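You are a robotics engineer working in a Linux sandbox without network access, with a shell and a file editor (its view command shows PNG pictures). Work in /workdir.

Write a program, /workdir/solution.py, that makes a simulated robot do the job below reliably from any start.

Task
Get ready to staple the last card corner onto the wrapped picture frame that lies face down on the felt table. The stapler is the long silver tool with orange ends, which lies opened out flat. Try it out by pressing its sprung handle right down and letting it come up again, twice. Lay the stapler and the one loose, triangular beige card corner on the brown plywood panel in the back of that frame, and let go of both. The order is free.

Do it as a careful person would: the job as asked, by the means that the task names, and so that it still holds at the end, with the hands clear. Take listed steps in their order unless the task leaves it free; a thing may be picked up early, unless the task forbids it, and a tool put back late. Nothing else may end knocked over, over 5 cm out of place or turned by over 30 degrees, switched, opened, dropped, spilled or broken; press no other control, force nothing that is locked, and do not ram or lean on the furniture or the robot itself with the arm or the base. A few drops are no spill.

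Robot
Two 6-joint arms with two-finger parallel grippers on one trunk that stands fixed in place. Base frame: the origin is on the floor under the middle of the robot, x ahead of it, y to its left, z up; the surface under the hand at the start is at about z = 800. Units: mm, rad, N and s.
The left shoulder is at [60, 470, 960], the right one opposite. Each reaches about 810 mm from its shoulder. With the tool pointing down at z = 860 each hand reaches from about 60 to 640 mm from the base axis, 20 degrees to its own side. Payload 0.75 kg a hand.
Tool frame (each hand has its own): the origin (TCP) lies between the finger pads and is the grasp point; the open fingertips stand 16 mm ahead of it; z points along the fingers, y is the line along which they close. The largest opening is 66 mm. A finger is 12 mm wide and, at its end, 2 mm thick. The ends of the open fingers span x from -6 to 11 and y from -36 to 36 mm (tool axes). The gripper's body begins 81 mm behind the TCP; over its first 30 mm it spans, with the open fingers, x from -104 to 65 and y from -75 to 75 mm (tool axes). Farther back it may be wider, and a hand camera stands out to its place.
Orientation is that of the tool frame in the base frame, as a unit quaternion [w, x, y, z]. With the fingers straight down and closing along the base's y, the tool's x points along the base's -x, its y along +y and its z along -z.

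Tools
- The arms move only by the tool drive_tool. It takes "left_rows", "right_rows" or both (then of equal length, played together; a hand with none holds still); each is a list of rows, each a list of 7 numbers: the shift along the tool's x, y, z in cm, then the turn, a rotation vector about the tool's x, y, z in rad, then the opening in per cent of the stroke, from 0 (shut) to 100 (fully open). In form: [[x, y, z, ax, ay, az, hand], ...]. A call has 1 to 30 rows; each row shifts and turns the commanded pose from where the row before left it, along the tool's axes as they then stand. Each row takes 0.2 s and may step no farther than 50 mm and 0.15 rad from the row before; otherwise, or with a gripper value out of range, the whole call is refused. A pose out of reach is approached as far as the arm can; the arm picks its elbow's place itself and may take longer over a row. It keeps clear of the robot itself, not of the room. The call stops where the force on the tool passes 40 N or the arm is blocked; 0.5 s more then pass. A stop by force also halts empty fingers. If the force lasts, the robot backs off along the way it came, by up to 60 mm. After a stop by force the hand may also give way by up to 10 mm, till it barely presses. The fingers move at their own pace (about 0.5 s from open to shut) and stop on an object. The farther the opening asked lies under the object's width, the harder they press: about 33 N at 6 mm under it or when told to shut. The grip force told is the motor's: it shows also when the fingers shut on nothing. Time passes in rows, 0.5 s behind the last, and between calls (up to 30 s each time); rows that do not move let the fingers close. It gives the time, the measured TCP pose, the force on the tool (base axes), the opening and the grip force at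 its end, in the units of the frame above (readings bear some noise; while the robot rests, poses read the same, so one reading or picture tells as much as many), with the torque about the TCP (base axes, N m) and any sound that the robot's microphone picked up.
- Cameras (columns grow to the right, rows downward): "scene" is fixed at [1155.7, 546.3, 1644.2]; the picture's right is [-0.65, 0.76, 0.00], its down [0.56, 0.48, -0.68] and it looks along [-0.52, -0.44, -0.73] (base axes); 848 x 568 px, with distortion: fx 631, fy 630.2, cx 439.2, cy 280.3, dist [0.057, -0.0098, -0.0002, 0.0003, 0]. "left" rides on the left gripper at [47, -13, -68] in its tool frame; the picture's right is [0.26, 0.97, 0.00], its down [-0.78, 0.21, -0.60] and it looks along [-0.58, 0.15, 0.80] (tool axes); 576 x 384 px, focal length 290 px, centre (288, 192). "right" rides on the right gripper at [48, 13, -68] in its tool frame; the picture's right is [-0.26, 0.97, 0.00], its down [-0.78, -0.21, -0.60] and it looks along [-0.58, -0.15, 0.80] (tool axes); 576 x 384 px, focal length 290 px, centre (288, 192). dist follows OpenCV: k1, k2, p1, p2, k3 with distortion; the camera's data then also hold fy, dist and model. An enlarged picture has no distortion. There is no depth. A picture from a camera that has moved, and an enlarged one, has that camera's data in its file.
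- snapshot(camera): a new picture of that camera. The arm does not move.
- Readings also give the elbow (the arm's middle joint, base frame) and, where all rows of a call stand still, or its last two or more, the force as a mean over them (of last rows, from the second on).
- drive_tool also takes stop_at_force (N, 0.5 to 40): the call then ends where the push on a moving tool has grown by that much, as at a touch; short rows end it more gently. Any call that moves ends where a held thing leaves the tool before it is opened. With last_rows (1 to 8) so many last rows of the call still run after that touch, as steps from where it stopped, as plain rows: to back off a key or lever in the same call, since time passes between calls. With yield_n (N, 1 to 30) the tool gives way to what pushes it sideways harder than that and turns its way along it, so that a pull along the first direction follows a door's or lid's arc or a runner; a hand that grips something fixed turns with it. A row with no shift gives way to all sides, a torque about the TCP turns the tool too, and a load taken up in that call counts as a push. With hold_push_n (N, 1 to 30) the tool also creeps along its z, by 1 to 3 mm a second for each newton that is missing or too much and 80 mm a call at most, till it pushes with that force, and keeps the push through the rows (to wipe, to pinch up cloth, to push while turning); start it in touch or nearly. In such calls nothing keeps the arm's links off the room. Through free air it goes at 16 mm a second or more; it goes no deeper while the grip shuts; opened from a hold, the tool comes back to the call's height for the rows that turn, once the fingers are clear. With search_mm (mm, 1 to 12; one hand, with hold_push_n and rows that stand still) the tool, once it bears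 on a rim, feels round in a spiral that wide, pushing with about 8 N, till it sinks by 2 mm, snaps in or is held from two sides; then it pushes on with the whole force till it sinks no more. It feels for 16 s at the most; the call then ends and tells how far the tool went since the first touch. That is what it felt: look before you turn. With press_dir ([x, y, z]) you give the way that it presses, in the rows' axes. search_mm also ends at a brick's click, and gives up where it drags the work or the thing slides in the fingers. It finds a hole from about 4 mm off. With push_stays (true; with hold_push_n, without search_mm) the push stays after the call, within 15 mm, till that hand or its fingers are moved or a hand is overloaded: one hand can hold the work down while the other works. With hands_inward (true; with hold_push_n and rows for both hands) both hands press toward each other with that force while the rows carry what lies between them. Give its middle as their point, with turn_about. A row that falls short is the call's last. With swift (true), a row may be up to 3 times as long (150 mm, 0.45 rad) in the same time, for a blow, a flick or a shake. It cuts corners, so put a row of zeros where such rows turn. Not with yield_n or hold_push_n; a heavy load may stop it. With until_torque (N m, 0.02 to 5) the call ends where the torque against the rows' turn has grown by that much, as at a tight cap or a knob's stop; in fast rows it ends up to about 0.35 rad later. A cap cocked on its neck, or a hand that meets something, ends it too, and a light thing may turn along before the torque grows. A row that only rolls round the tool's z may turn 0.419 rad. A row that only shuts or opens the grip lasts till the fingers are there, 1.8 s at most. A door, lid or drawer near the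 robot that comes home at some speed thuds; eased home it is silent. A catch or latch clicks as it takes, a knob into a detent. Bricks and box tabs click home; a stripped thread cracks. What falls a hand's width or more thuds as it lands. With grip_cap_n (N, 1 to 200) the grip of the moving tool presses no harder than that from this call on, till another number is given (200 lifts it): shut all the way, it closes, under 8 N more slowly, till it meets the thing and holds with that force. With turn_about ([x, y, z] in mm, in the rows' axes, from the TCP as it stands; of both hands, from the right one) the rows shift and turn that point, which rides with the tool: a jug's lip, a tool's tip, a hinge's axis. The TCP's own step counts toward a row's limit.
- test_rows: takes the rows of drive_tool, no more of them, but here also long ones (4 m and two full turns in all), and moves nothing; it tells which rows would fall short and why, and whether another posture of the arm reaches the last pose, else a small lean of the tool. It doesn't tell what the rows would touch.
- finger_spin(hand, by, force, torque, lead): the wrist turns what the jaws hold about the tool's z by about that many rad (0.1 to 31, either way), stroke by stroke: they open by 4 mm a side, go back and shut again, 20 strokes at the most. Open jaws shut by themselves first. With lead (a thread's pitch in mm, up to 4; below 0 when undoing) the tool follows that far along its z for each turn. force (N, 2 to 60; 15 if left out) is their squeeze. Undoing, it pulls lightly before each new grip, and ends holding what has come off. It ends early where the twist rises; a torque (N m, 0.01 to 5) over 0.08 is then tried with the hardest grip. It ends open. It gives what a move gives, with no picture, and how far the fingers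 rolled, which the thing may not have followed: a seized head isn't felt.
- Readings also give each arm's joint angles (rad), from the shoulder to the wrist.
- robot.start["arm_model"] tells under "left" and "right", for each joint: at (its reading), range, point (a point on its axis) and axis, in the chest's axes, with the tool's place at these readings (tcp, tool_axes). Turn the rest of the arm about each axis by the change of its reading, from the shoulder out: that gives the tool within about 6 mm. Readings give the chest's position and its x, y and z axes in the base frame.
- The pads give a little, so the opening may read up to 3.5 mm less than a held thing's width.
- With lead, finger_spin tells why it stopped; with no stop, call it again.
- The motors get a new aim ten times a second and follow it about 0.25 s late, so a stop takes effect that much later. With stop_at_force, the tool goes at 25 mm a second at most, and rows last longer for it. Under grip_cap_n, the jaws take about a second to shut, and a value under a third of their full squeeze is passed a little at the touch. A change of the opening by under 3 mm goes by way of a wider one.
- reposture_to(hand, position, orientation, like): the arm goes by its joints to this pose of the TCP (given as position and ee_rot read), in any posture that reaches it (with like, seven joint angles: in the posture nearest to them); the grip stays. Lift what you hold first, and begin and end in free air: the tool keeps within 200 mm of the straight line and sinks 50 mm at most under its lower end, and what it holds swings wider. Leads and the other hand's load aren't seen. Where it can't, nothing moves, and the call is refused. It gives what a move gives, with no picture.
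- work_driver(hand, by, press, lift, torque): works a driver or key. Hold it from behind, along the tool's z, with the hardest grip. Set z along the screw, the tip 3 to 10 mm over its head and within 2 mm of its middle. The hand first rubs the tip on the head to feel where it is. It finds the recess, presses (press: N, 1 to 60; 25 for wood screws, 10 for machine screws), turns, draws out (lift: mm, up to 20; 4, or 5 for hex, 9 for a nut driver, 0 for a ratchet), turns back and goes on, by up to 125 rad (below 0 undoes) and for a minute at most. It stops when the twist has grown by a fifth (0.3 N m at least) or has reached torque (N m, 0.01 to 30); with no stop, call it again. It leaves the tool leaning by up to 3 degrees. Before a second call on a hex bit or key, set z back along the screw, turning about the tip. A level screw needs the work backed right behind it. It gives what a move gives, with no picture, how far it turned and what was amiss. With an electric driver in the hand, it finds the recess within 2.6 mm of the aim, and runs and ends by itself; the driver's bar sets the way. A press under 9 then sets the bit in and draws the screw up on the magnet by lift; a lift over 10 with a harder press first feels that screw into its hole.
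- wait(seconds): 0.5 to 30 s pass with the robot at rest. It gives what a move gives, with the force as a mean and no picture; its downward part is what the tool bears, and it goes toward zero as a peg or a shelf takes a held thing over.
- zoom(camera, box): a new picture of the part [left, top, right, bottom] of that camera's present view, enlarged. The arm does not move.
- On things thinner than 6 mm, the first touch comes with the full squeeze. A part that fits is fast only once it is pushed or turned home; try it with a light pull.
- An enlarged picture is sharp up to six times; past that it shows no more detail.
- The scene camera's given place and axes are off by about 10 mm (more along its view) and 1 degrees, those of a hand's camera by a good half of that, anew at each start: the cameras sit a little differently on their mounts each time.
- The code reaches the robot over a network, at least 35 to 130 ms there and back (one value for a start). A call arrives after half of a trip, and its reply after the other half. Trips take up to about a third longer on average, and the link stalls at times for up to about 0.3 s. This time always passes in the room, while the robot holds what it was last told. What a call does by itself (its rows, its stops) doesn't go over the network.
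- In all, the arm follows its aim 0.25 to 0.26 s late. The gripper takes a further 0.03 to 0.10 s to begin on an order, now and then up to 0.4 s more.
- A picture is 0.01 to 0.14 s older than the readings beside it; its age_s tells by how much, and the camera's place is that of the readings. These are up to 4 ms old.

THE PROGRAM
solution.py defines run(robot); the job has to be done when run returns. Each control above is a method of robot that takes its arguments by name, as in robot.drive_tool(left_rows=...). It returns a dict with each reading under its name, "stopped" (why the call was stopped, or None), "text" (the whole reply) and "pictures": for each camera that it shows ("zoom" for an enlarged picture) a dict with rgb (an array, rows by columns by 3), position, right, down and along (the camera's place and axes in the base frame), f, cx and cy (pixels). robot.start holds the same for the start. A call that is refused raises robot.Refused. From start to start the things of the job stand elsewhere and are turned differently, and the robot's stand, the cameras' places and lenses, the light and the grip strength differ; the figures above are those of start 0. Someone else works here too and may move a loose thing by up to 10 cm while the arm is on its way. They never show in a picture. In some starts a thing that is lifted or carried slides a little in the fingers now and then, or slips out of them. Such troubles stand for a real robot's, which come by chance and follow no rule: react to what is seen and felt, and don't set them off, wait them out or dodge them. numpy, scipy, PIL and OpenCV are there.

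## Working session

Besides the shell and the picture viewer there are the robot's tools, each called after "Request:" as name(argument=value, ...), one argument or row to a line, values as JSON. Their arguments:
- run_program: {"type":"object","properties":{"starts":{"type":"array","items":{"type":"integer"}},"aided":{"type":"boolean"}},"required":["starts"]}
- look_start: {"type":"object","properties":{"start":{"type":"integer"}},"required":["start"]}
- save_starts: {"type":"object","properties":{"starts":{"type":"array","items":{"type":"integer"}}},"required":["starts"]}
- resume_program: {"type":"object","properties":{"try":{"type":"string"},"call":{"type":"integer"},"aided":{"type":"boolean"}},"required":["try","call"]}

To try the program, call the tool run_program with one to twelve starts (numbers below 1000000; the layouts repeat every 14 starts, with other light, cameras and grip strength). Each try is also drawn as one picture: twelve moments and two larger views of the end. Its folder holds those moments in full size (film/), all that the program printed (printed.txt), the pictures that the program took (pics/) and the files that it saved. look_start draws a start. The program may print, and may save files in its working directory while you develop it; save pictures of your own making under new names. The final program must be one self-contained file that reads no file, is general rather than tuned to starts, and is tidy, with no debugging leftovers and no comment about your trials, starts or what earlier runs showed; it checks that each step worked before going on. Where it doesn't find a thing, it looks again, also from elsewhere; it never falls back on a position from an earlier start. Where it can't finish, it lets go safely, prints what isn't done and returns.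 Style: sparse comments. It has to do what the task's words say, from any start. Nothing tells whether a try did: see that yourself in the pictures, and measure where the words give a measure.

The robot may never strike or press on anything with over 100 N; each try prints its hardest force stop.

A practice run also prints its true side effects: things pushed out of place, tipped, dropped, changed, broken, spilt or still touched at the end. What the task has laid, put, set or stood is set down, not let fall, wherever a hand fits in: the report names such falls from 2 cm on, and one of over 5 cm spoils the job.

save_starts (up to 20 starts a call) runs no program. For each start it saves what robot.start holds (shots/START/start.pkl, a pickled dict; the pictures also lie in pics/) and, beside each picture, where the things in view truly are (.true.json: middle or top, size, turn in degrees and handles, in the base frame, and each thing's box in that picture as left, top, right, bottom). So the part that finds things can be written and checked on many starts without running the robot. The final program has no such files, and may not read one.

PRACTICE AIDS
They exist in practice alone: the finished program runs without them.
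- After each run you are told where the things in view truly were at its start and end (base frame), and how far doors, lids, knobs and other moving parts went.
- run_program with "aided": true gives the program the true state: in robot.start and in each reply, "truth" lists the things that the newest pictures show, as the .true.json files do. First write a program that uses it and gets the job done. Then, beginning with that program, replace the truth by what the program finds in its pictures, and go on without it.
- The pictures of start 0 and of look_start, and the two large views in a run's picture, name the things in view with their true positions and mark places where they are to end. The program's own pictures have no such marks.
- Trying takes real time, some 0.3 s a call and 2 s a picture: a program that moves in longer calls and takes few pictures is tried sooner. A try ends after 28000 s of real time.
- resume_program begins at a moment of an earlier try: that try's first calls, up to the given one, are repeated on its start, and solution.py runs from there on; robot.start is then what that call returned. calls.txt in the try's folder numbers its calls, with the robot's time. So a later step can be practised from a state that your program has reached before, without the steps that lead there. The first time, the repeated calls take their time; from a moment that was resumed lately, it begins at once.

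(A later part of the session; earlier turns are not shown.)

View /workdir/tmp/m0.png

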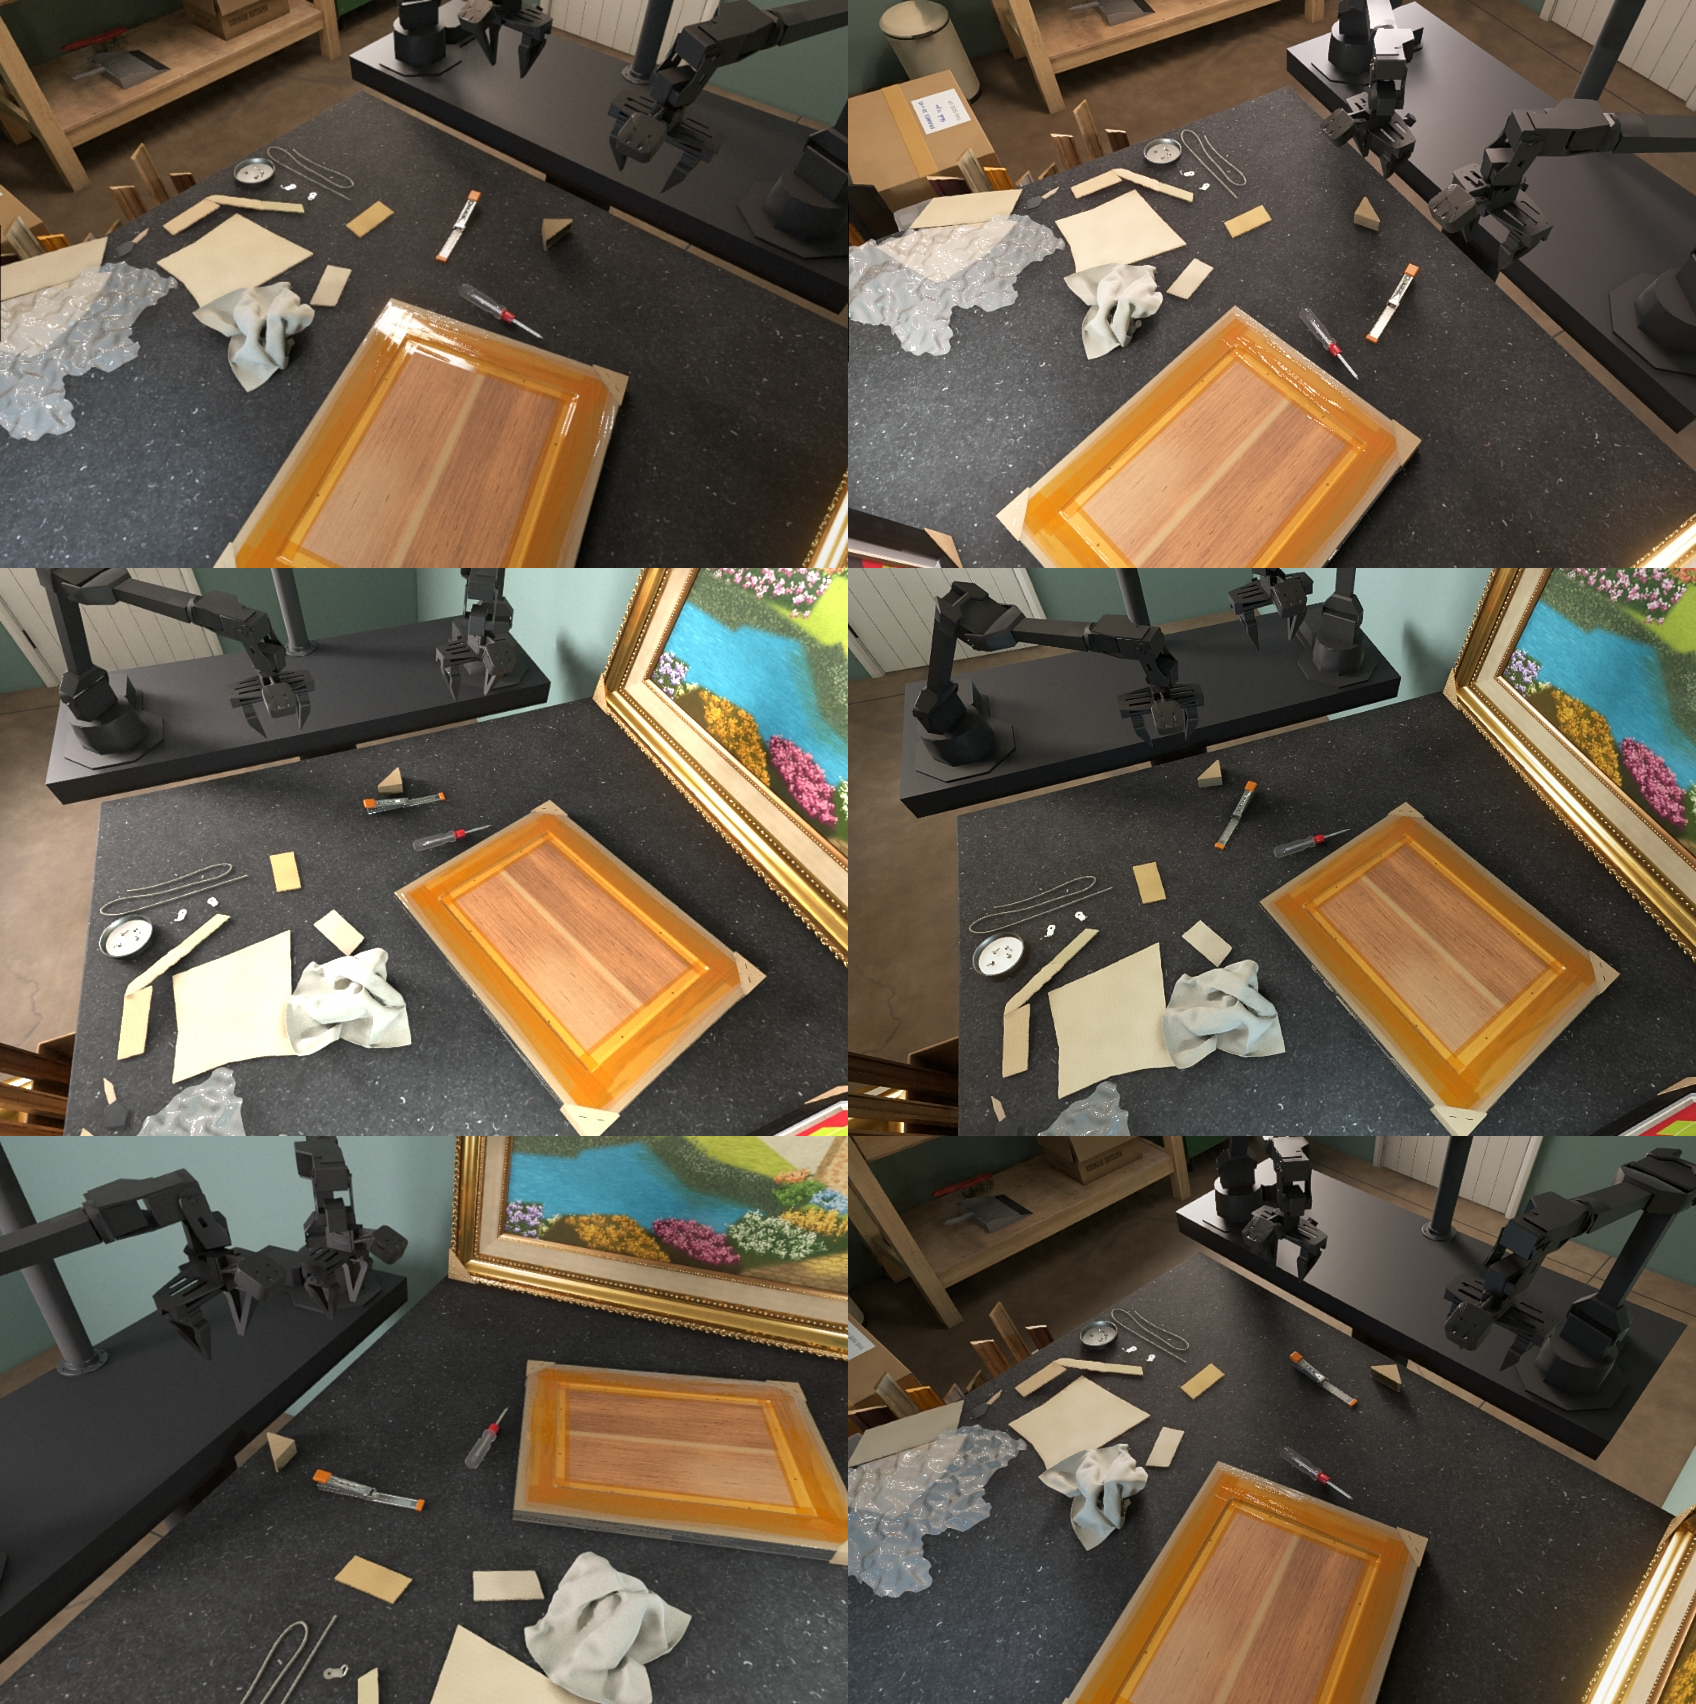

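View /workdir/tmp/m6.png

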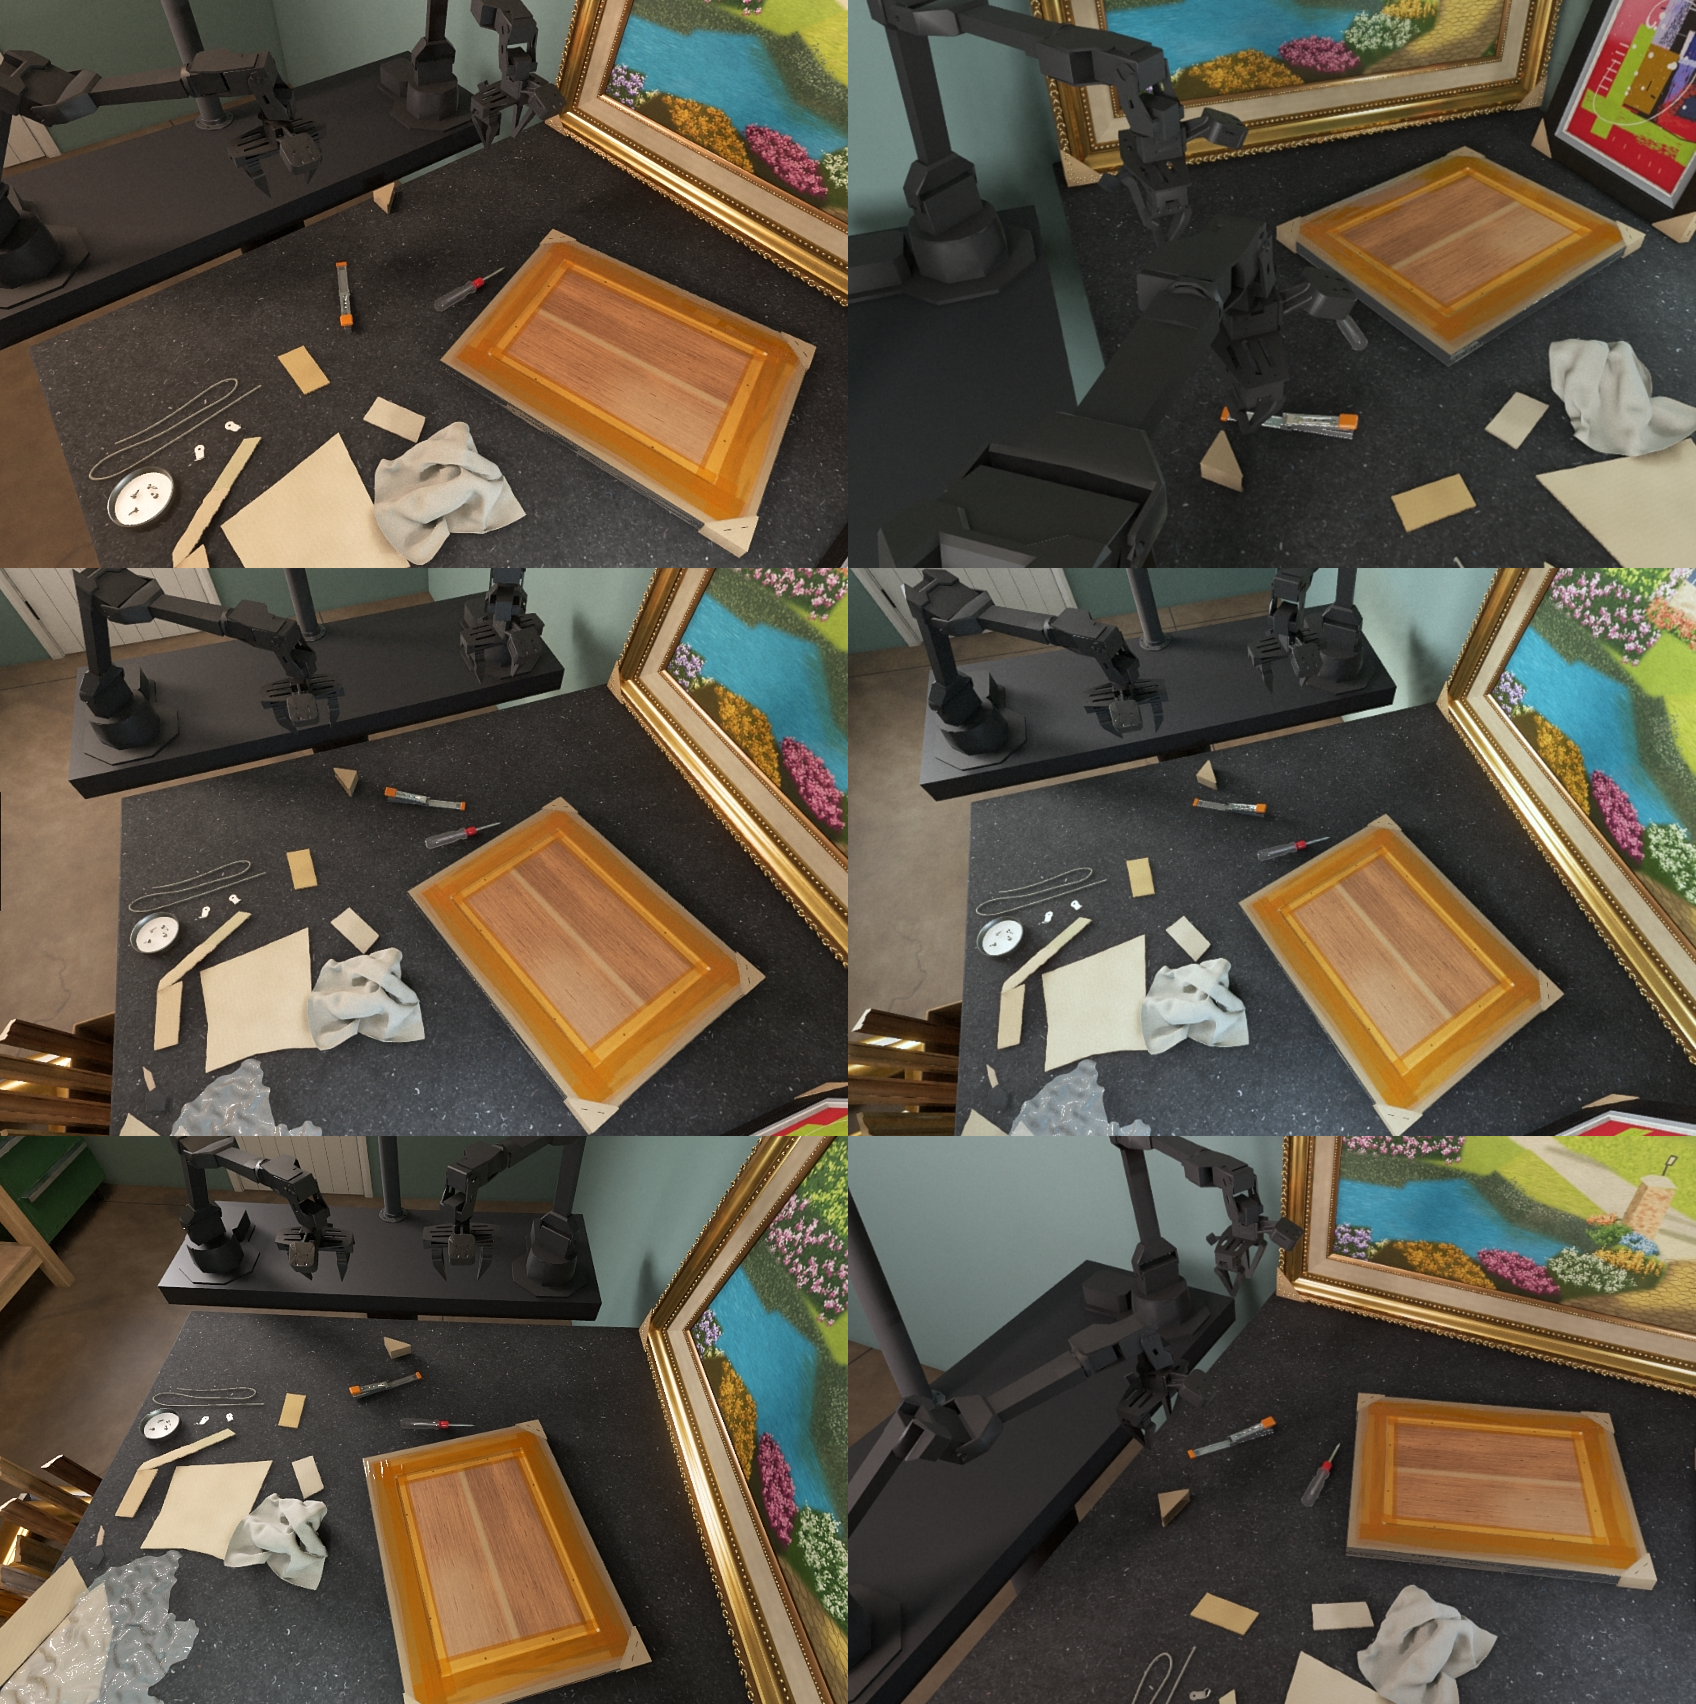

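```bash
cd /workdir; cat > solution.py <<'EOF'
import numpy as np, pickle
from scipy.spatial.transform import Rotation as Rot

def pose(r,h):
    q=r[h+'_ee_rot']
    return np.array(r[h+'_position'],float), Rot.from_quat([q[1],q[2],q[3],q[0]]).as_matrix()

def rows_to(p0,R0,p1,R1,g,step=35,turn=0.12):
    rv=Rot.from_matrix(R0.T@R1).as_rotvec()
    n=int(max(1,np.ceil(np.linalg.norm(p1-p0)/step),np.ceil(np.linalg.norm(rv)/turn)))
    rows=[];R=R0
    for i in range(n):
        rows.append([*map(float,R.T@(p1-p0)/n/10),*map(float,rv/n),g])
        R=R@Rot.from_rotvec(rv/n).as_matrix()
    return rows
def ori(yaw,tilt):
    return Rot.from_euler('z',yaw,degrees=True).as_matrix()@Rot.from_euler('y',180-tilt,degrees=True).as_matrix()
def run(robot):
    r=robot.start
    print(r['truth'])
    tr=r['truth']
    T={t['name']:t for t in (tr if isinstance(tr,list) else tr['things'])}
    log=[]
    for b in ([420,180,510,270],[530,205,590,265],[370,280,640,460]):
        log.append(robot.zoom(camera='scene',box=b))
    print(log[-1]['text'])
    p,R=pose(r,'right')
    r=robot.drive_tool(right_rows=rows_to(p,R,np.array([300,-400,1060.]),ori(0,0),100))
    print(r['text']); print(r['pictures'].keys()); log.append(r)
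    p,R=pose(r,'left')
    for tgt,o in (([430,0,930],ori(17,0)),([430,0,930],ori(17,0)),([430,-10,880],ori(17,0)),([420,30,880],ori(-73,45)),([440,50,850],ori(-73,70)),([340,170,920],ori(-50,20)),([340,170,880],ori(-50,50)),([600,330,950],ori(-15,40)),([720,300,900],ori(-15,45))):
        tgt=np.array(tgt,float)
        rows=rows_to(p,R,tgt,o,100)
        t=robot.test_rows(left_rows=rows); print('TEST',t['text'])
        r=robot.drive_tool(left_rows=rows); log.append(r)
        pm,Rm=pose(r,'left')
        print(tgt,pm-tgt,np.degrees(Rot.from_matrix(o.T@Rm).as_rotvec()).round(2),r['left_ft_force'],r['left_joint angles'],r['time'],r['stopped'],list(r['pictures']))
        p,R=tgt,o
        log.append(robot.snapshot(camera='left'))
    print(log[-1]['text'])
    pickle.dump(log,open('log.pkl','wb'))
EOF
```

```text
(no output)
```

Request:
run_program(
  starts=[0],
  aided=true,
)

```text
start 0: the program ran to its end; ended at 23 s after 31 calls; force stops 0; side effects: none; picture: runs/002_start0/film.png
truly, at the start (base frame, mm): stapler handle middle [402.0, -29.0, 822.0], turned to -0.0 degrees (shut 0.0, open 8.0); stapler middle [420.0, -23.0, 805.0], turned -163.0 degrees; frame back top [860.0, 285.0, 821.0], turned -73.0 degrees; card corner middle [358.0, 145.0, 813.0], turned 39.0 degrees; screwdriver shaft middle [578.0, 190.0, 811.0], turned 3.0 degrees; screwdriver middle [579.0, 136.0, 812.0], turned 3.0 degrees; stapler base middle [511.0, 4.0, 802.0], turned to 0.0 degrees (shut 170.0, open 0.0); cardboard strip middle [549.0, -165.0, 801.0], turned -90.0 degrees
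truly, at the end (base frame, mm): stapler handle middle [402.0, -29.0, 822.0], turned to -0.0 degrees (shut 0.0, open 8.0); stapler middle [420.0, -23.0, 805.0], turned -163.0 degrees; frame back top [860.0, 285.0, 821.0], turned -73.0 degrees; card corner middle [358.0, 145.0, 813.0], turned 39.0 degrees; wrapped picture frame middle [860.0, 285.0, 813.0], turned -73.0 degrees; screwdriver shaft middle [578.0, 190.0, 811.0], turned 3.0 degrees; screwdriver middle [579.0, 136.0, 812.0], turned 3.0 degrees; hanging cord middle [522.0, -367.0, 802.0]; picture hanger middle [591.0, -357.0, 807.0], turned -15.0 degrees; picture hanger middle [580.0, -299.0, 807.0], turned 30.0 degrees; screw tin middle [608.0, -442.0, 807.0], turned -90.0 degrees; stapler base middle [511.0, 4.0, 802.0], turned to 0.0 degrees (shut 170.0, open 0.0); cardboard strip middle [549.0, -165.0, 801.0], turned -90.0 degrees; cardboard strip middle [720.0, -93.0, 801.0], turned -90.0 degrees
truly, parts that move: stapler handle turns from 0 (shut) to 8 (open) degrees: -0 at the start, -0 to -0 on the way, -0 at the end; stapler base turns from 170 (shut) to 0 (open) degrees: 0 at the start, 0 to 0 on the way, 0 at the end
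.0, 0.003]
left_ft_force: [0.0, 0.2, 0.1]
left_moment: [-0.04, 0.02, -0.03]
left_grip_width: 66.0
left_gripper_force: 0.1
left_joint angles: [0.473, 0.124, 0.0, 1.429, 0.0, 1.599, 0.471]
left_elbow: [144.9, 426.1, 1249.9]
right_position: [303.6, -398.2, 1055.2]
right_ee_rot: [-0.003, 0.0, 1.0, 0.005]
right_ft_force: [12.1, 3.6, 5.1]
right_moment: [0.01, -0.33, -0.04]
right_grip_width: 66.0
right_gripper_force: 0.0
right_joint angles: [0.278, -0.346, 0.0, 1.941, 0.012, 1.55, 0.276]
right_elbow: [16.0, -482.1, 1262.2]
right joints allow a turn about the tool's z of: [2.793, -3.316]
chest position: [0.0, -0.2, 960.2]
chest axes: [[1.0, 0.0, 0.0], [0.0, 1.0, 0.0], [0.0, 0.0, 1.0]]
dict_keys([])
TEST left hand would fall short: row 10 (row 10: the arm is stretched; short by 27.0 mm and 0.017 rad; no clear posture reaches the last pose from here; it does with the tool turned by [-0.506, -0.157, 0.0] rad about the base axes)
[430.   0. 930.] [  1.4  30.6 -10.1] [-2.32  0.81  1.6 ] [9.0, -9.2, -4.8] [0.871, 1.077, 0.0, 0.26, -0.003, 1.848, 1.138] 6.1 None []
TEST every row is in reach
[430.   0. 930.] [ 2.2 28.9 -6.3] [-1.57  0.46  1.6 ] [10.0, -10.4, -3.9] [0.871, 1.068, 0.0, 0.265, -0.003, 1.84, 1.138] 7.2 None []
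TEST every row is in reach
[430. -10. 880.] [ 3.7 27.7 20.6] [ 0.76 -0.47  1.6 ] [-12.7, 17.2, -0.9] [0.881, 1.004, 0.0, 0.468, -0.002, 1.655, 1.148] 8.5 None []
TEST every row is in reach
[420.  30. 880.] [-1.3 27.4 -2. ] [1.6  1.22 1.1 ] [12.5, -10.9, -6.8] [0.712, 0.463, 0.0, 1.751, 1.026, 0.475, -1.426] 12.4 None []
TEST every row is in reach
[440.  50. 850.] [ 0.7 23.6 18.6] [ 1.54 -0.16  1.62] [2.3, -2.1, 4.8] [0.576, 0.586, 0.0, 1.915, 2.093, 0.805, -2.576] 14.1 None []
TEST every row is in reach
[340. 170. 920.] [ 2.7 33.4  1.5] [0.77 1.21 1.44] [0.5, 0.8, -9.6] [0.726, 0.016, 0.0, 2.073, 0.087, 0.733, -0.23] 16.7 None []
TEST left hand would fall short: row 5 (row 5: the arm can't take that pose from this posture; short by 7.0 mm and 0.087 rad; another posture of the arm reaches the last pose)
[340. 170. 880.] [ 3.7 28.4 21.5] [1.6  6.03 1.38] [5.9, -5.1, -2.2] [0.684, -0.035, 0.0, 2.412, 1.497, 0.157, -1.662] 18.9 None []
TEST every row is in reach
[600. 330. 950.] [ 8.4 15.7 16.6] [-0.9   4.92  3.73] [-16.2, 2.7, -2.2] [0.222, 0.36, 0.0, 1.515, 0.005, 0.656, -0.099] 21.6 None []
TEST every row is in reach
[720. 300. 900.] [ 3.5 21.3  1.9] [-1.35  5.34  3.47] [-23.8, 5.2, -1.0] [0.22, 0.819, 0.0, 0.972, 0.0, 0.658, -0.093] 23.2 None []
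taken
```

```bash
cd /workdir; ls runs/002_start0 runs/002_start0/*/; head -c 1500 runs/002_start0/calls.txt; python3 -c "
import cv2,glob,numpy as np
fs=sorted(glob.glob('runs/002_start0/pics/*.png'))
ims=[cv2.resize(cv2.imread(f),(576,384)) for f in fs[3:15]]
print([(f,cv2.imread(f).shape) for f in fs])
cv2.imwrite('tmp/a.png',np.vstack([np.hstack(ims[i:i+3]) for i in (0,3,6,9)]))
"
```

```text
runs/002_start0:
calls.txt
film
film.png
log.pkl
pics
printed.txt
solution.py

runs/002_start0/film/:
00_0s.png
01_0s.png
02_6s.png
03_6s.png
04_6s.png
05_12s.png
06_12s.png
07_19s.png
08_19s.png
09_19s.png
10_23s.png
11_23s.png

runs/002_start0/pics/:
000_left.json
000_left.png
000_right.json
000_right.png
000_scene.json
000_scene.png
001_zoom.json
001_zoom.png
002_zoom.json
002_zoom.png
003_zoom.json
003_zoom.png
008_left.json
008_left.png
011_left.json
011_left.png
014_left.json
014_left.png
018_left.json
018_left.png
021_left.json
021_left.png
024_left.json
024_left.png
028_left.json
028_left.png
031_left.json
031_left.png
034_left.json
034_left.png
1 0.1 s zoom
2 0.2 s zoom
3 0.4 s zoom
4 3.0 s drive_tool
5 3.1 s test_rows
6 6.1 s drive_tool
7 6.2 s snapshot
8 6.3 s test_rows
9 7.2 s drive_tool
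10 7.3 s snapshot
11 7.4 s test_rows
12 8.5 s drive_tool
13 8.7 s snapshot
14 8.8 s test_rows
15 12.4 s drive_tool
16 12.5 s snapshot
17 12.7 s test_rows
18 14.1 s drive_tool
19 14.2 s snapshot
20 14.4 s test_rows
21 16.7 s drive_tool
22 16.8 s snapshot
23 16.9 s test_rows
24 18.9 s drive_tool
25 19.0 s snapshot
26 19.1 s test_rows
27 21.6 s drive_tool
28 21.7 s snapshot
29 21.8 s test_rows
30 23.2 s drive_tool
31 23.4 s snapshot
[('runs/002_start0/pics/000_left.png', (384, 576, 3)), ('runs/002_start0/pics/000_right.png', (384, 576, 3)), ('runs/002_start0/pics/000_scene.png', (568, 848, 3)), ('runs/002_start0/pics/001_zoom.png', (572, 848, 3)), ('runs/002_start0/pics/002_zoom.png', (572, 848, 3)), ('runs/002_start0/pics/003_zoom.png', (572, 848, 3)), ('runs/002_start0/pics/008_left.png', (384, 576, 3)), ('runs/002_start0/pics/011_left.png', (384, 576, 3)), ('runs/002_start0/pics/014_left.png', (384, 576, 3)), ('runs/002_start0/pics/018_left.png', (384, 576, 3)), ('runs/002_start0/pics/021_left.png', (384, 576, 3)), ('runs/002_start0/pics/024_left.png', (384, 576, 3)), ('runs/002_start0/pics/028_left.png', (384, 576, 3)), ('runs/002_start0/pics/031_left.png', (384, 576, 3)), ('runs/002_start0/pics/034_left.png', (384, 576, 3))]
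```

View /workdir/tmp/a.png

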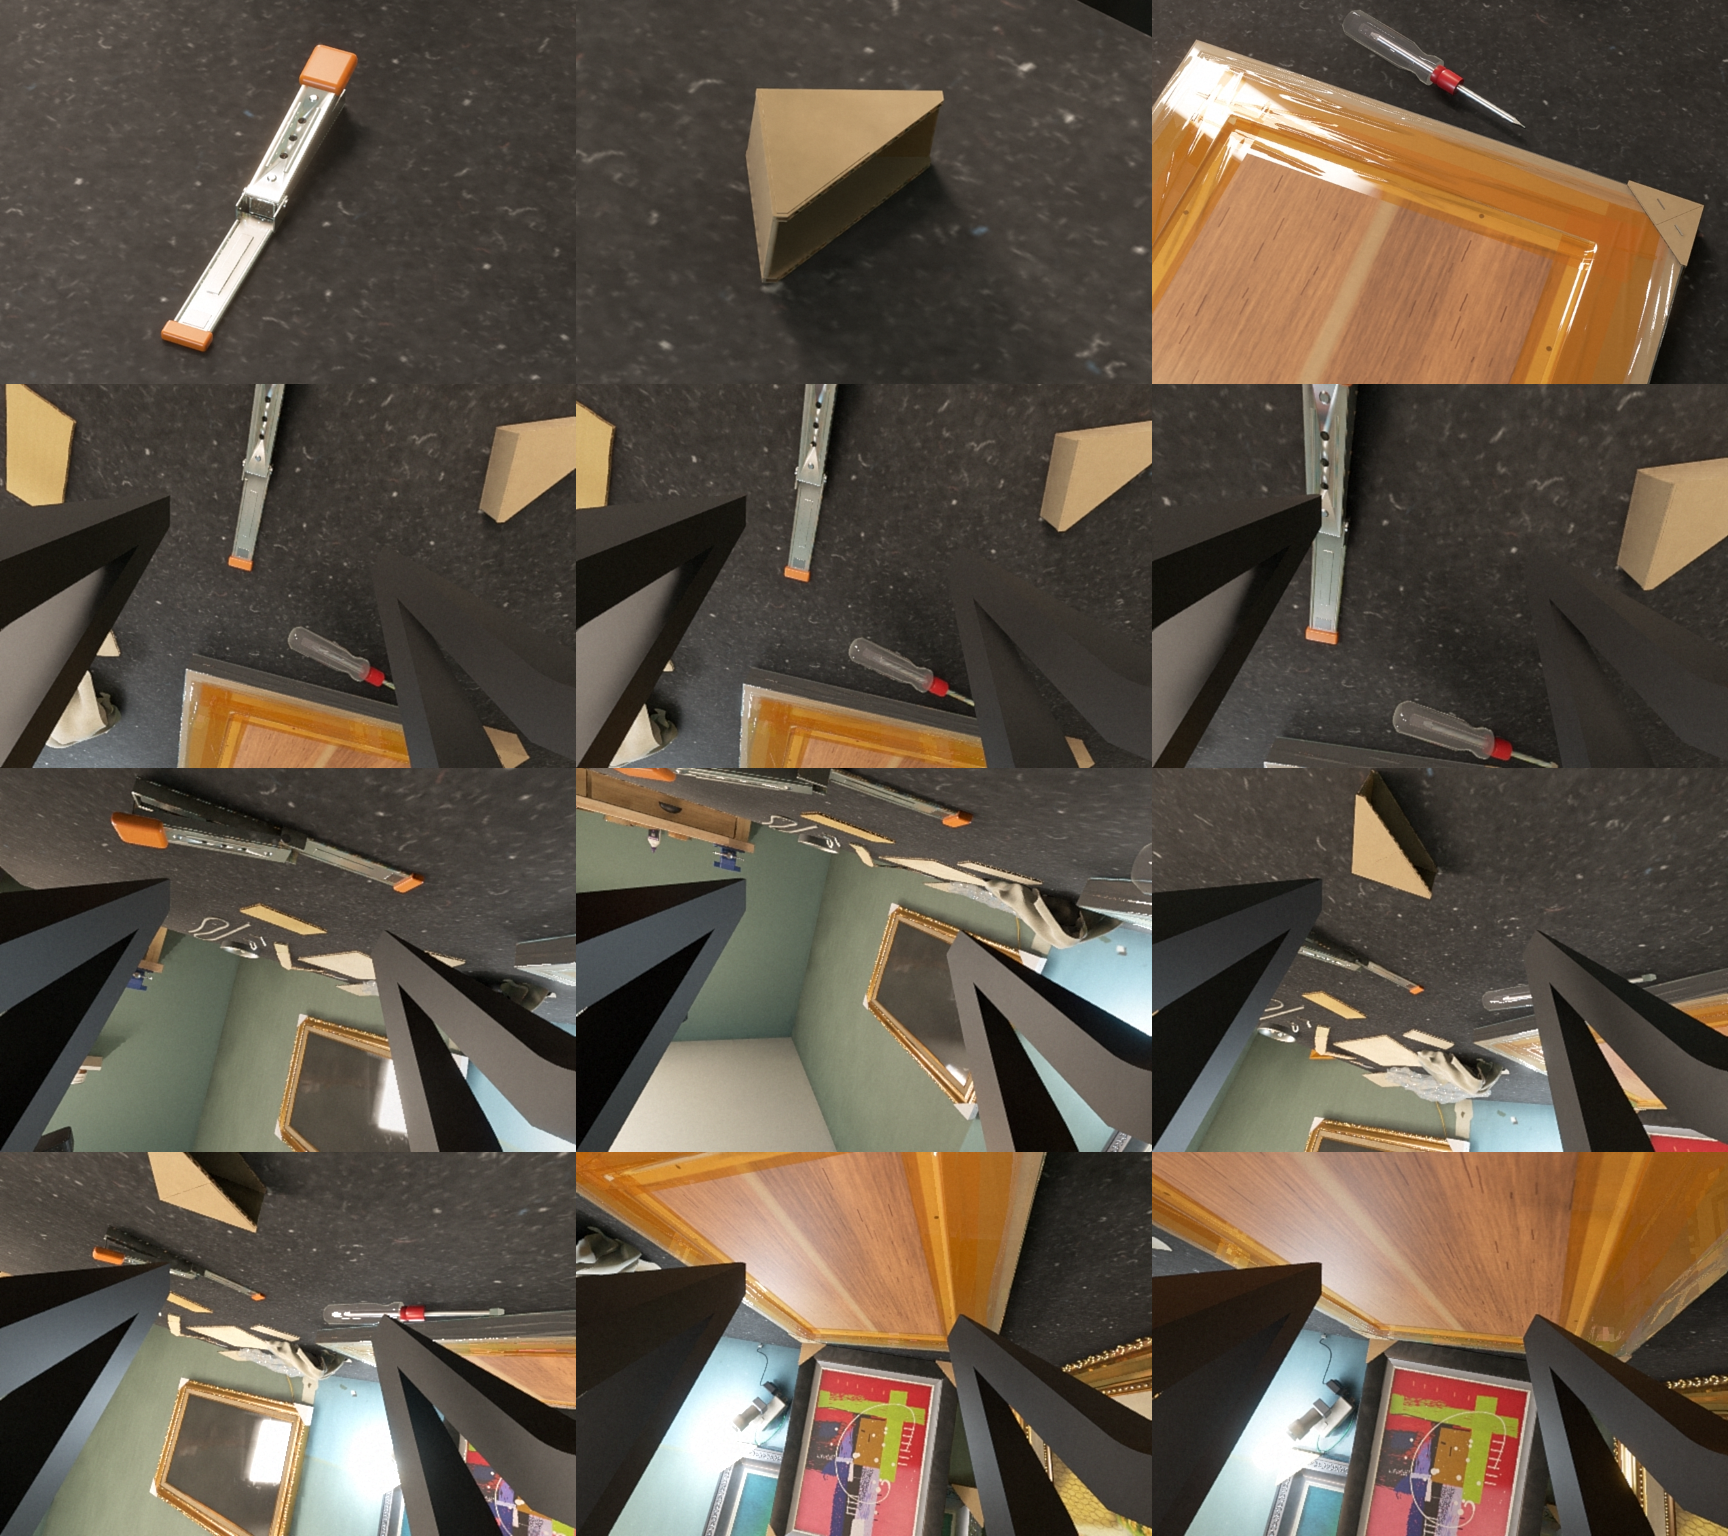

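View /workdir/runs/002_start0/film.png

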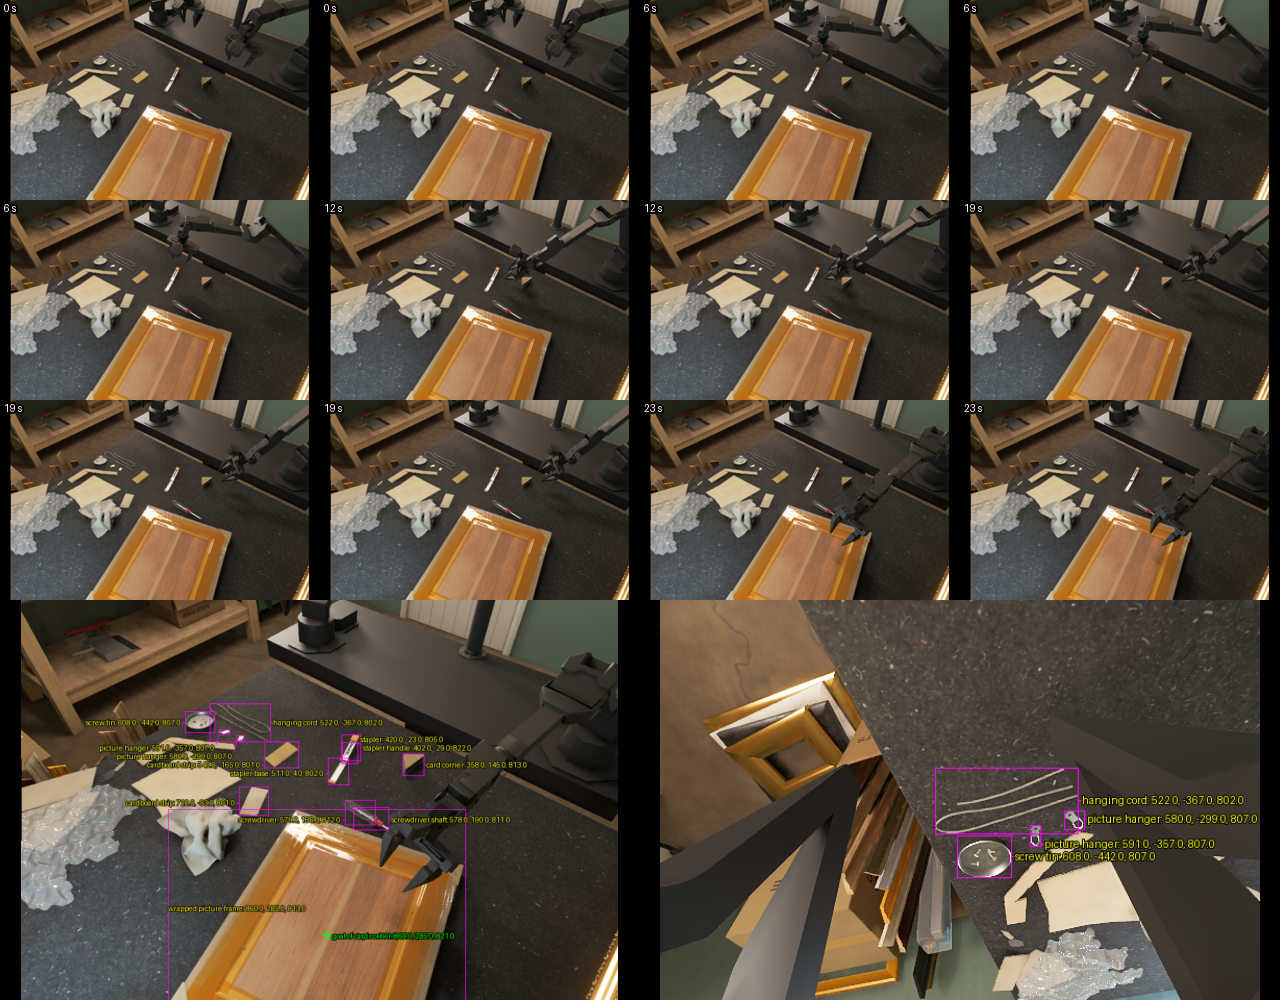

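```bash
cd /workdir; mkdir -p dev; cat > dev/kin.py <<'EOF'
import numpy as np, pickle
from scipy.spatial.transform import Rotation as Rot
def rz(a): c,s=np.cos(a),np.sin(a); return np.array([[c,-s,0],[s,c,0],[0,0,1.]])
def ry(a): c,s=np.cos(a),np.sin(a); return np.array([[c,0,s],[0,1.,0],[-s,0,c]])
def pose(r,h):
    q=r[h+'_ee_rot']
    return np.array(r[h+'_position'],float), Rot.from_quat([q[1],q[2],q[3],q[0]]).as_matrix()
def joints(r,h): return np.delete(np.array(r[h+'_joint angles']),2)
def rows_to(p0,R0,p1,R1,g,step=35,turn=0.12):
    rv=Rot.from_matrix(R0.T@R1).as_rotvec()
    n=int(max(1,np.ceil(np.linalg.norm(p1-p0)/step),np.ceil(np.linalg.norm(rv)/turn)))
    rows=[];R=R0
    for i in range(n):
        rows.append([*map(float,R.T@(p1-p0)/n/10),*map(float,rv/n),g])
        R=R@Rot.from_rotvec(rv/n).as_matrix()
    return rows
def ori(yaw,tilt): return rz(np.radians(yaw))@ry(np.radians(180-tilt))
UP=np.array([59.5,0,300.]);L2=300.;L3=199.7
def fk(h,q):
    s=-1 if h=='left' else 1
    A=rz(s*q[0]);R=A@ry(q[1]+q[2])@rz(s*q[3])@ry(q[4])@rz(s*q[5])
    return np.array([60,-470*s,960])+A@(ry(q[1])@UP+ry(q[1]+q[2])@[0,0,L2])+R[:,2]*L3,R
def jac(h,q):
    p,R=fk(h,q);J=np.zeros((6,6))
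    for i in range(6):
        d=np.zeros(6);d[i]=1e-5;p1,R1=fk(h,q+d)
        J[:3,i]=(p1-p)/1e-5;J[3:,i]=Rot.from_matrix(R1@R.T).as_rotvec()/1e-5
    return J
def ik(h,p,R):
    s=-1 if h=='left' else 1
    w=p-R[:,2]*L3-np.array([60,-470*s,960]);a=np.arctan2(w[1],w[0]);d=np.linalg.norm(w)
    L1=np.linalg.norm(UP);off=np.arctan2(UP[0],UP[2])
    b=np.arccos(np.clip((d*d-L1*L1-L2*L2)/(2*L1*L2),-1,1))
    q2=np.arctan2(np.hypot(w[0],w[1]),w[2])-np.arctan2(L2*np.sin(b),L1+L2*np.cos(b))-off
    q3=b+off
    M=(rz(a)@ry(q2+q3)).T@R
    return np.array([s*a,q2,q3,s*np.arctan2(M[1,2],M[0,2]),np.arccos(M[2,2]),s*np.arctan2(M[2,1],-M[2,0])])
EOF
cat dev/kin.py > solution.py; cat >> solution.py <<'EOF'
np.set_printoptions(precision=1,suppress=True,linewidth=200)
def run(robot):
    r=robot.start
    p,R=pose(r,'right')
    r=robot.drive_tool(right_rows=rows_to(p,R,np.array([300,-400,1060.]),ori(0,0),100))
    p,R=pose(r,'left');log=[]
    def rec(r,tag):
        pm,Rm=pose(r,'left')
        log.append((tag,p.copy(),R.copy(),{k:v for k,v in r.items() if k not in('pictures','truth')}))
        print(tag,p,pm-p,np.degrees(Rot.from_matrix(Rm@R.T).as_rotvec()),1000*(joints(r,'left')-ik('left',p,R)),r['left_ft_force'],r['left_moment'],r['time'],r['stopped'])
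    def go(t,o,g=0,**k):
        nonlocal p,R
        t=np.array(t,float)
        r=robot.drive_tool(left_rows=rows_to(p,R,t,o,g),**k);p,R=t,o;rec(r,'go')
        return r
    o=ori(-20,30)
    go([520,330,950],o)
    for i in range(3): rec(robot.wait(seconds=1),'wait')
    go([520,330,950],o);go([520,330,950],o)
    go([520,330,880],o)
    for i in range(2): rec(robot.wait(seconds=1),'wait')
    for z in (877,874,877,880,883,886,889,892,895): go([520,330,z],o)
    for x in (517,514,511,508,511,514,517,520,523): go([x,330,895],o)
    for y in (333,336,339,342,339,336,333,330,327): go([520,y,895],o)
    for z in (850,830,820,815,810,805,800,795,790,785,780,790,800,810,820,830,900): go([520,330,z],o)
    o=ori(-20,0)
    for z in (900,850,830,820,815,810,805,800,795,790,785,780,790,800,810,820,830,900): go([520,330,z],o)
    pickle.dump(log,open('log.pkl','wb'))
    cam=robot.start['pictures']['scene']
    for o in (ori(-50,0),ori(-50,35),ori(-140,0),ori(-140,30)):
        go([450,200,950],o,100)
        c=p-R[:,2]*50-cam['position'];u=cam['cx']+cam['f']*(c@cam['right'])/(c@cam['along']);v=cam['cy']+cam['f']*(c@cam['down'])/(c@cam['along'])
        robot.zoom(camera='scene',box=[u-100,v-70,u+100,v+70])
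EOF
```

```text
(no output)
```

Request:
run_program(
  starts=[0],
  aided=true,
)

```text
start 0: the program ran to its end; ended at 78 s after 80 calls; force stops 1, the hardest at 40 N; side effects: none; picture: runs/003_start0/film.png
truly, at the start (base frame, mm): stapler handle middle [402.0, -29.0, 822.0], turned to -0.0 degrees (shut 0.0, open 8.0); stapler middle [420.0, -23.0, 805.0], turned -163.0 degrees; frame back top [860.0, 285.0, 821.0], turned -73.0 degrees; card corner middle [358.0, 145.0, 813.0], turned 39.0 degrees; screwdriver shaft middle [578.0, 190.0, 811.0], turned 3.0 degrees; screwdriver middle [579.0, 136.0, 812.0], turned 3.0 degrees; stapler base middle [511.0, 4.0, 802.0], turned to 0.0 degrees (shut 170.0, open 0.0); cardboard strip middle [549.0, -165.0, 801.0], turned -90.0 degrees
truly, at the end (base frame, mm): stapler handle middle [402.0, -29.0, 822.0], turned to -0.0 degrees (shut 0.0, open 8.0); stapler middle [420.0, -23.0, 805.0], turned -163.0 degrees; frame back top [860.0, 285.0, 821.0], turned -73.0 degrees; card corner middle [358.0, 145.0, 813.0], turned 39.0 degrees; screwdriver shaft middle [578.0, 190.0, 811.0], turned 3.0 degrees; screwdriver middle [579.0, 136.0, 812.0], turned 3.0 degrees; stapler base middle [511.0, 4.0, 802.0], turned to 0.0 degrees (shut 170.0, open 0.0); hanging cord middle [522.0, -367.0, 802.0]; picture hanger middle [591.0, -357.0, 807.0], turned -15.0 degrees; picture hanger middle [580.0, -299.0, 807.0], turned 30.0 degrees; screw tin middle [608.0, -442.0, 807.0], turned -90.0 degrees; cardboard strip middle [549.0, -165.0, 801.0], turned -90.0 degrees; cardboard strip middle [720.0, -93.0, 801.0], turned -90.0 degrees
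truly, parts that move: stapler handle turns from 0 (shut) to 8 (open) degrees: -0 at the start, -0 to -0 on the way, -0 at the end; stapler base turns from 170 (shut) to 0 (open) degrees: 0 at the start, 0 to 0 on the way, 0 at the end
[ 8.1 -2.4 36.4] [-1.5 -3.3  0.1] [ -4.4 -70.4  -8.9   9.   17.8  -7.4] [0.2, 0.8, 4.5] [0.19, 0.33, -0.04] 58.0 None
go [520. 330. 810.] [ 8.8 -2.4 35.7] [-1.5 -3.3  0.1] [ -4.4 -70.2  -5.9   9.   13.5  -7.4] [2.2, -0.3, 5.6] [0.2, 0.34, -0.03] 58.8 None
go [520. 330. 805.] [ 8.2 -2.5 36.1] [-1.5 -3.3  0.1] [ -4.4 -74.2  -1.6   9.   13.2  -7.4] [2.2, -1.1, 6.0] [0.19, 0.35, -0.04] 59.6 None
go [520. 330. 800.] [ 8.6 -2.4 35.5] [-1.5 -3.3  0.2] [ -4.4 -71.4  -3.   10.   12.7  -7.4] [-0.9, 0.8, 4.9] [0.21, 0.38, -0.05] 60.4 None
go [520. 330. 795.] [ 8.9 -2.6 34.6] [-1.5 -3.1  0.1] [ -4.4 -67.7  -6.1  10.   15.1  -7.4] [-4.7, 1.9, 5.2] [0.18, 0.33, -0.05] 61.3 None
go [520. 330. 790.] [10.  -3.  36.6] [-1.5 -3.3  0.1] [ -4.4 -72.1  -6.9  10.   16.4  -7.4] [2.4, -0.5, 5.7] [0.19, 0.33, -0.04] 62.1 None
go [520. 330. 785.] [10.6 -3.4 36.8] [-1.5 -3.3  0.2] [ -4.4 -71.7  -8.4  10.   14.6  -7.4] [2.1, -0.2, 5.8] [0.17, 0.37, -0.04] 62.9 None
go [520. 330. 780.] [10.6 -3.6 36.4] [-1.5 -3.3  0.1] [ -2.4 -70.5  -7.7  10.   17.6  -7.4] [0.4, 1.2, 6.1] [0.18, 0.39, -0.05] 63.8 None
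go [520. 330. 790.] [ 8.1 -3.1 25.5] [-1.3 -2.7  0.1] [ -2.4 -51.1  -2.9  10.    2.4  -7.4] [9.0, -2.0, -1.1] [-0.04, -0.39, -0.05] 64.6 None
go [520. 330. 800.] [ 3.1 -1.9 15. ] [-0.9 -1.2  0.1] [ -2.4 -32.4   1.   10.    5.7  -7.4] [7.8, -2.7, -7.1] [0.0, -0.34, -0.06] 65.4 None
go [520. 330. 810.] [ 0.5 -1.3 11.9] [-0.8 -0.8 -0. ] [ -2.4 -28.2   6.1  10.    5.5  -7.4] [1.9, -0.7, -9.4] [-0.03, -0.35, 0.02] 66.2 None
go [520. 330. 820.] [ 0.4 -1.4 11.3] [-0.8 -0.8 -0. ] [ -0.4 -26.8   7.3  10.    3.9  -7.4] [0.5, -0.4, -9.0] [-0.05, -0.36, 0.0] 67.1 None
go [520. 330. 830.] [-0.7 -1.4 10.7] [-0.8 -0.8 -0. ] [ -0.4 -27.    8.7  10.    2.7  -7.4] [0.0, 0.0, -8.8] [-0.08, -0.37, -0.01] 67.9 None
go [520. 330. 900.] [-2.1  0.1 11.5] [-1.  -0.9 -0. ] [ -4.4 -31.8   9.2  10.    2.   -7.4] [0.2, -1.6, -8.1] [-0.1, -0.26, -0.01] 68.9 None
go [450. 200. 950.] [ 2.9  4.7 11.5] [ 0.  -1.3  0.5] [ -6.5 -21.2  -5.9 -12.   10.5   2.1] [0.9, -0.2, -8.1] [-0.27, -0.27, 0.03] 70.6 None
go [450. 200. 950.] [-1.2 -1.4 18.5] [-0.  -1.6 -0.7] [  8.4 -33.7 -15.3 -32.1  24.9  19.1] [13.3, -9.3, -0.8] [0.13, 0.22, -0.12] 72.5 None
go [450. 200. 950.] [-0.8  2.7 30.6] [-1.3 -3.   0.5] [  1.5 -66.2   2.1 -12.    6.5  10.9] [-14.8, 11.1, -5.1] [-0.27, -0.27, 0.04] 76.1 None
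go [450. 200. 950.] [-1.3  0.8 30.8] [-0.6 -3.4 -0. ] [  3.5 -66.3  -2.7 -12.1   7.    8.6] [-18.6, 7.6, -4.7] [0.02, -0.33, 0.17] 77.8 None
```

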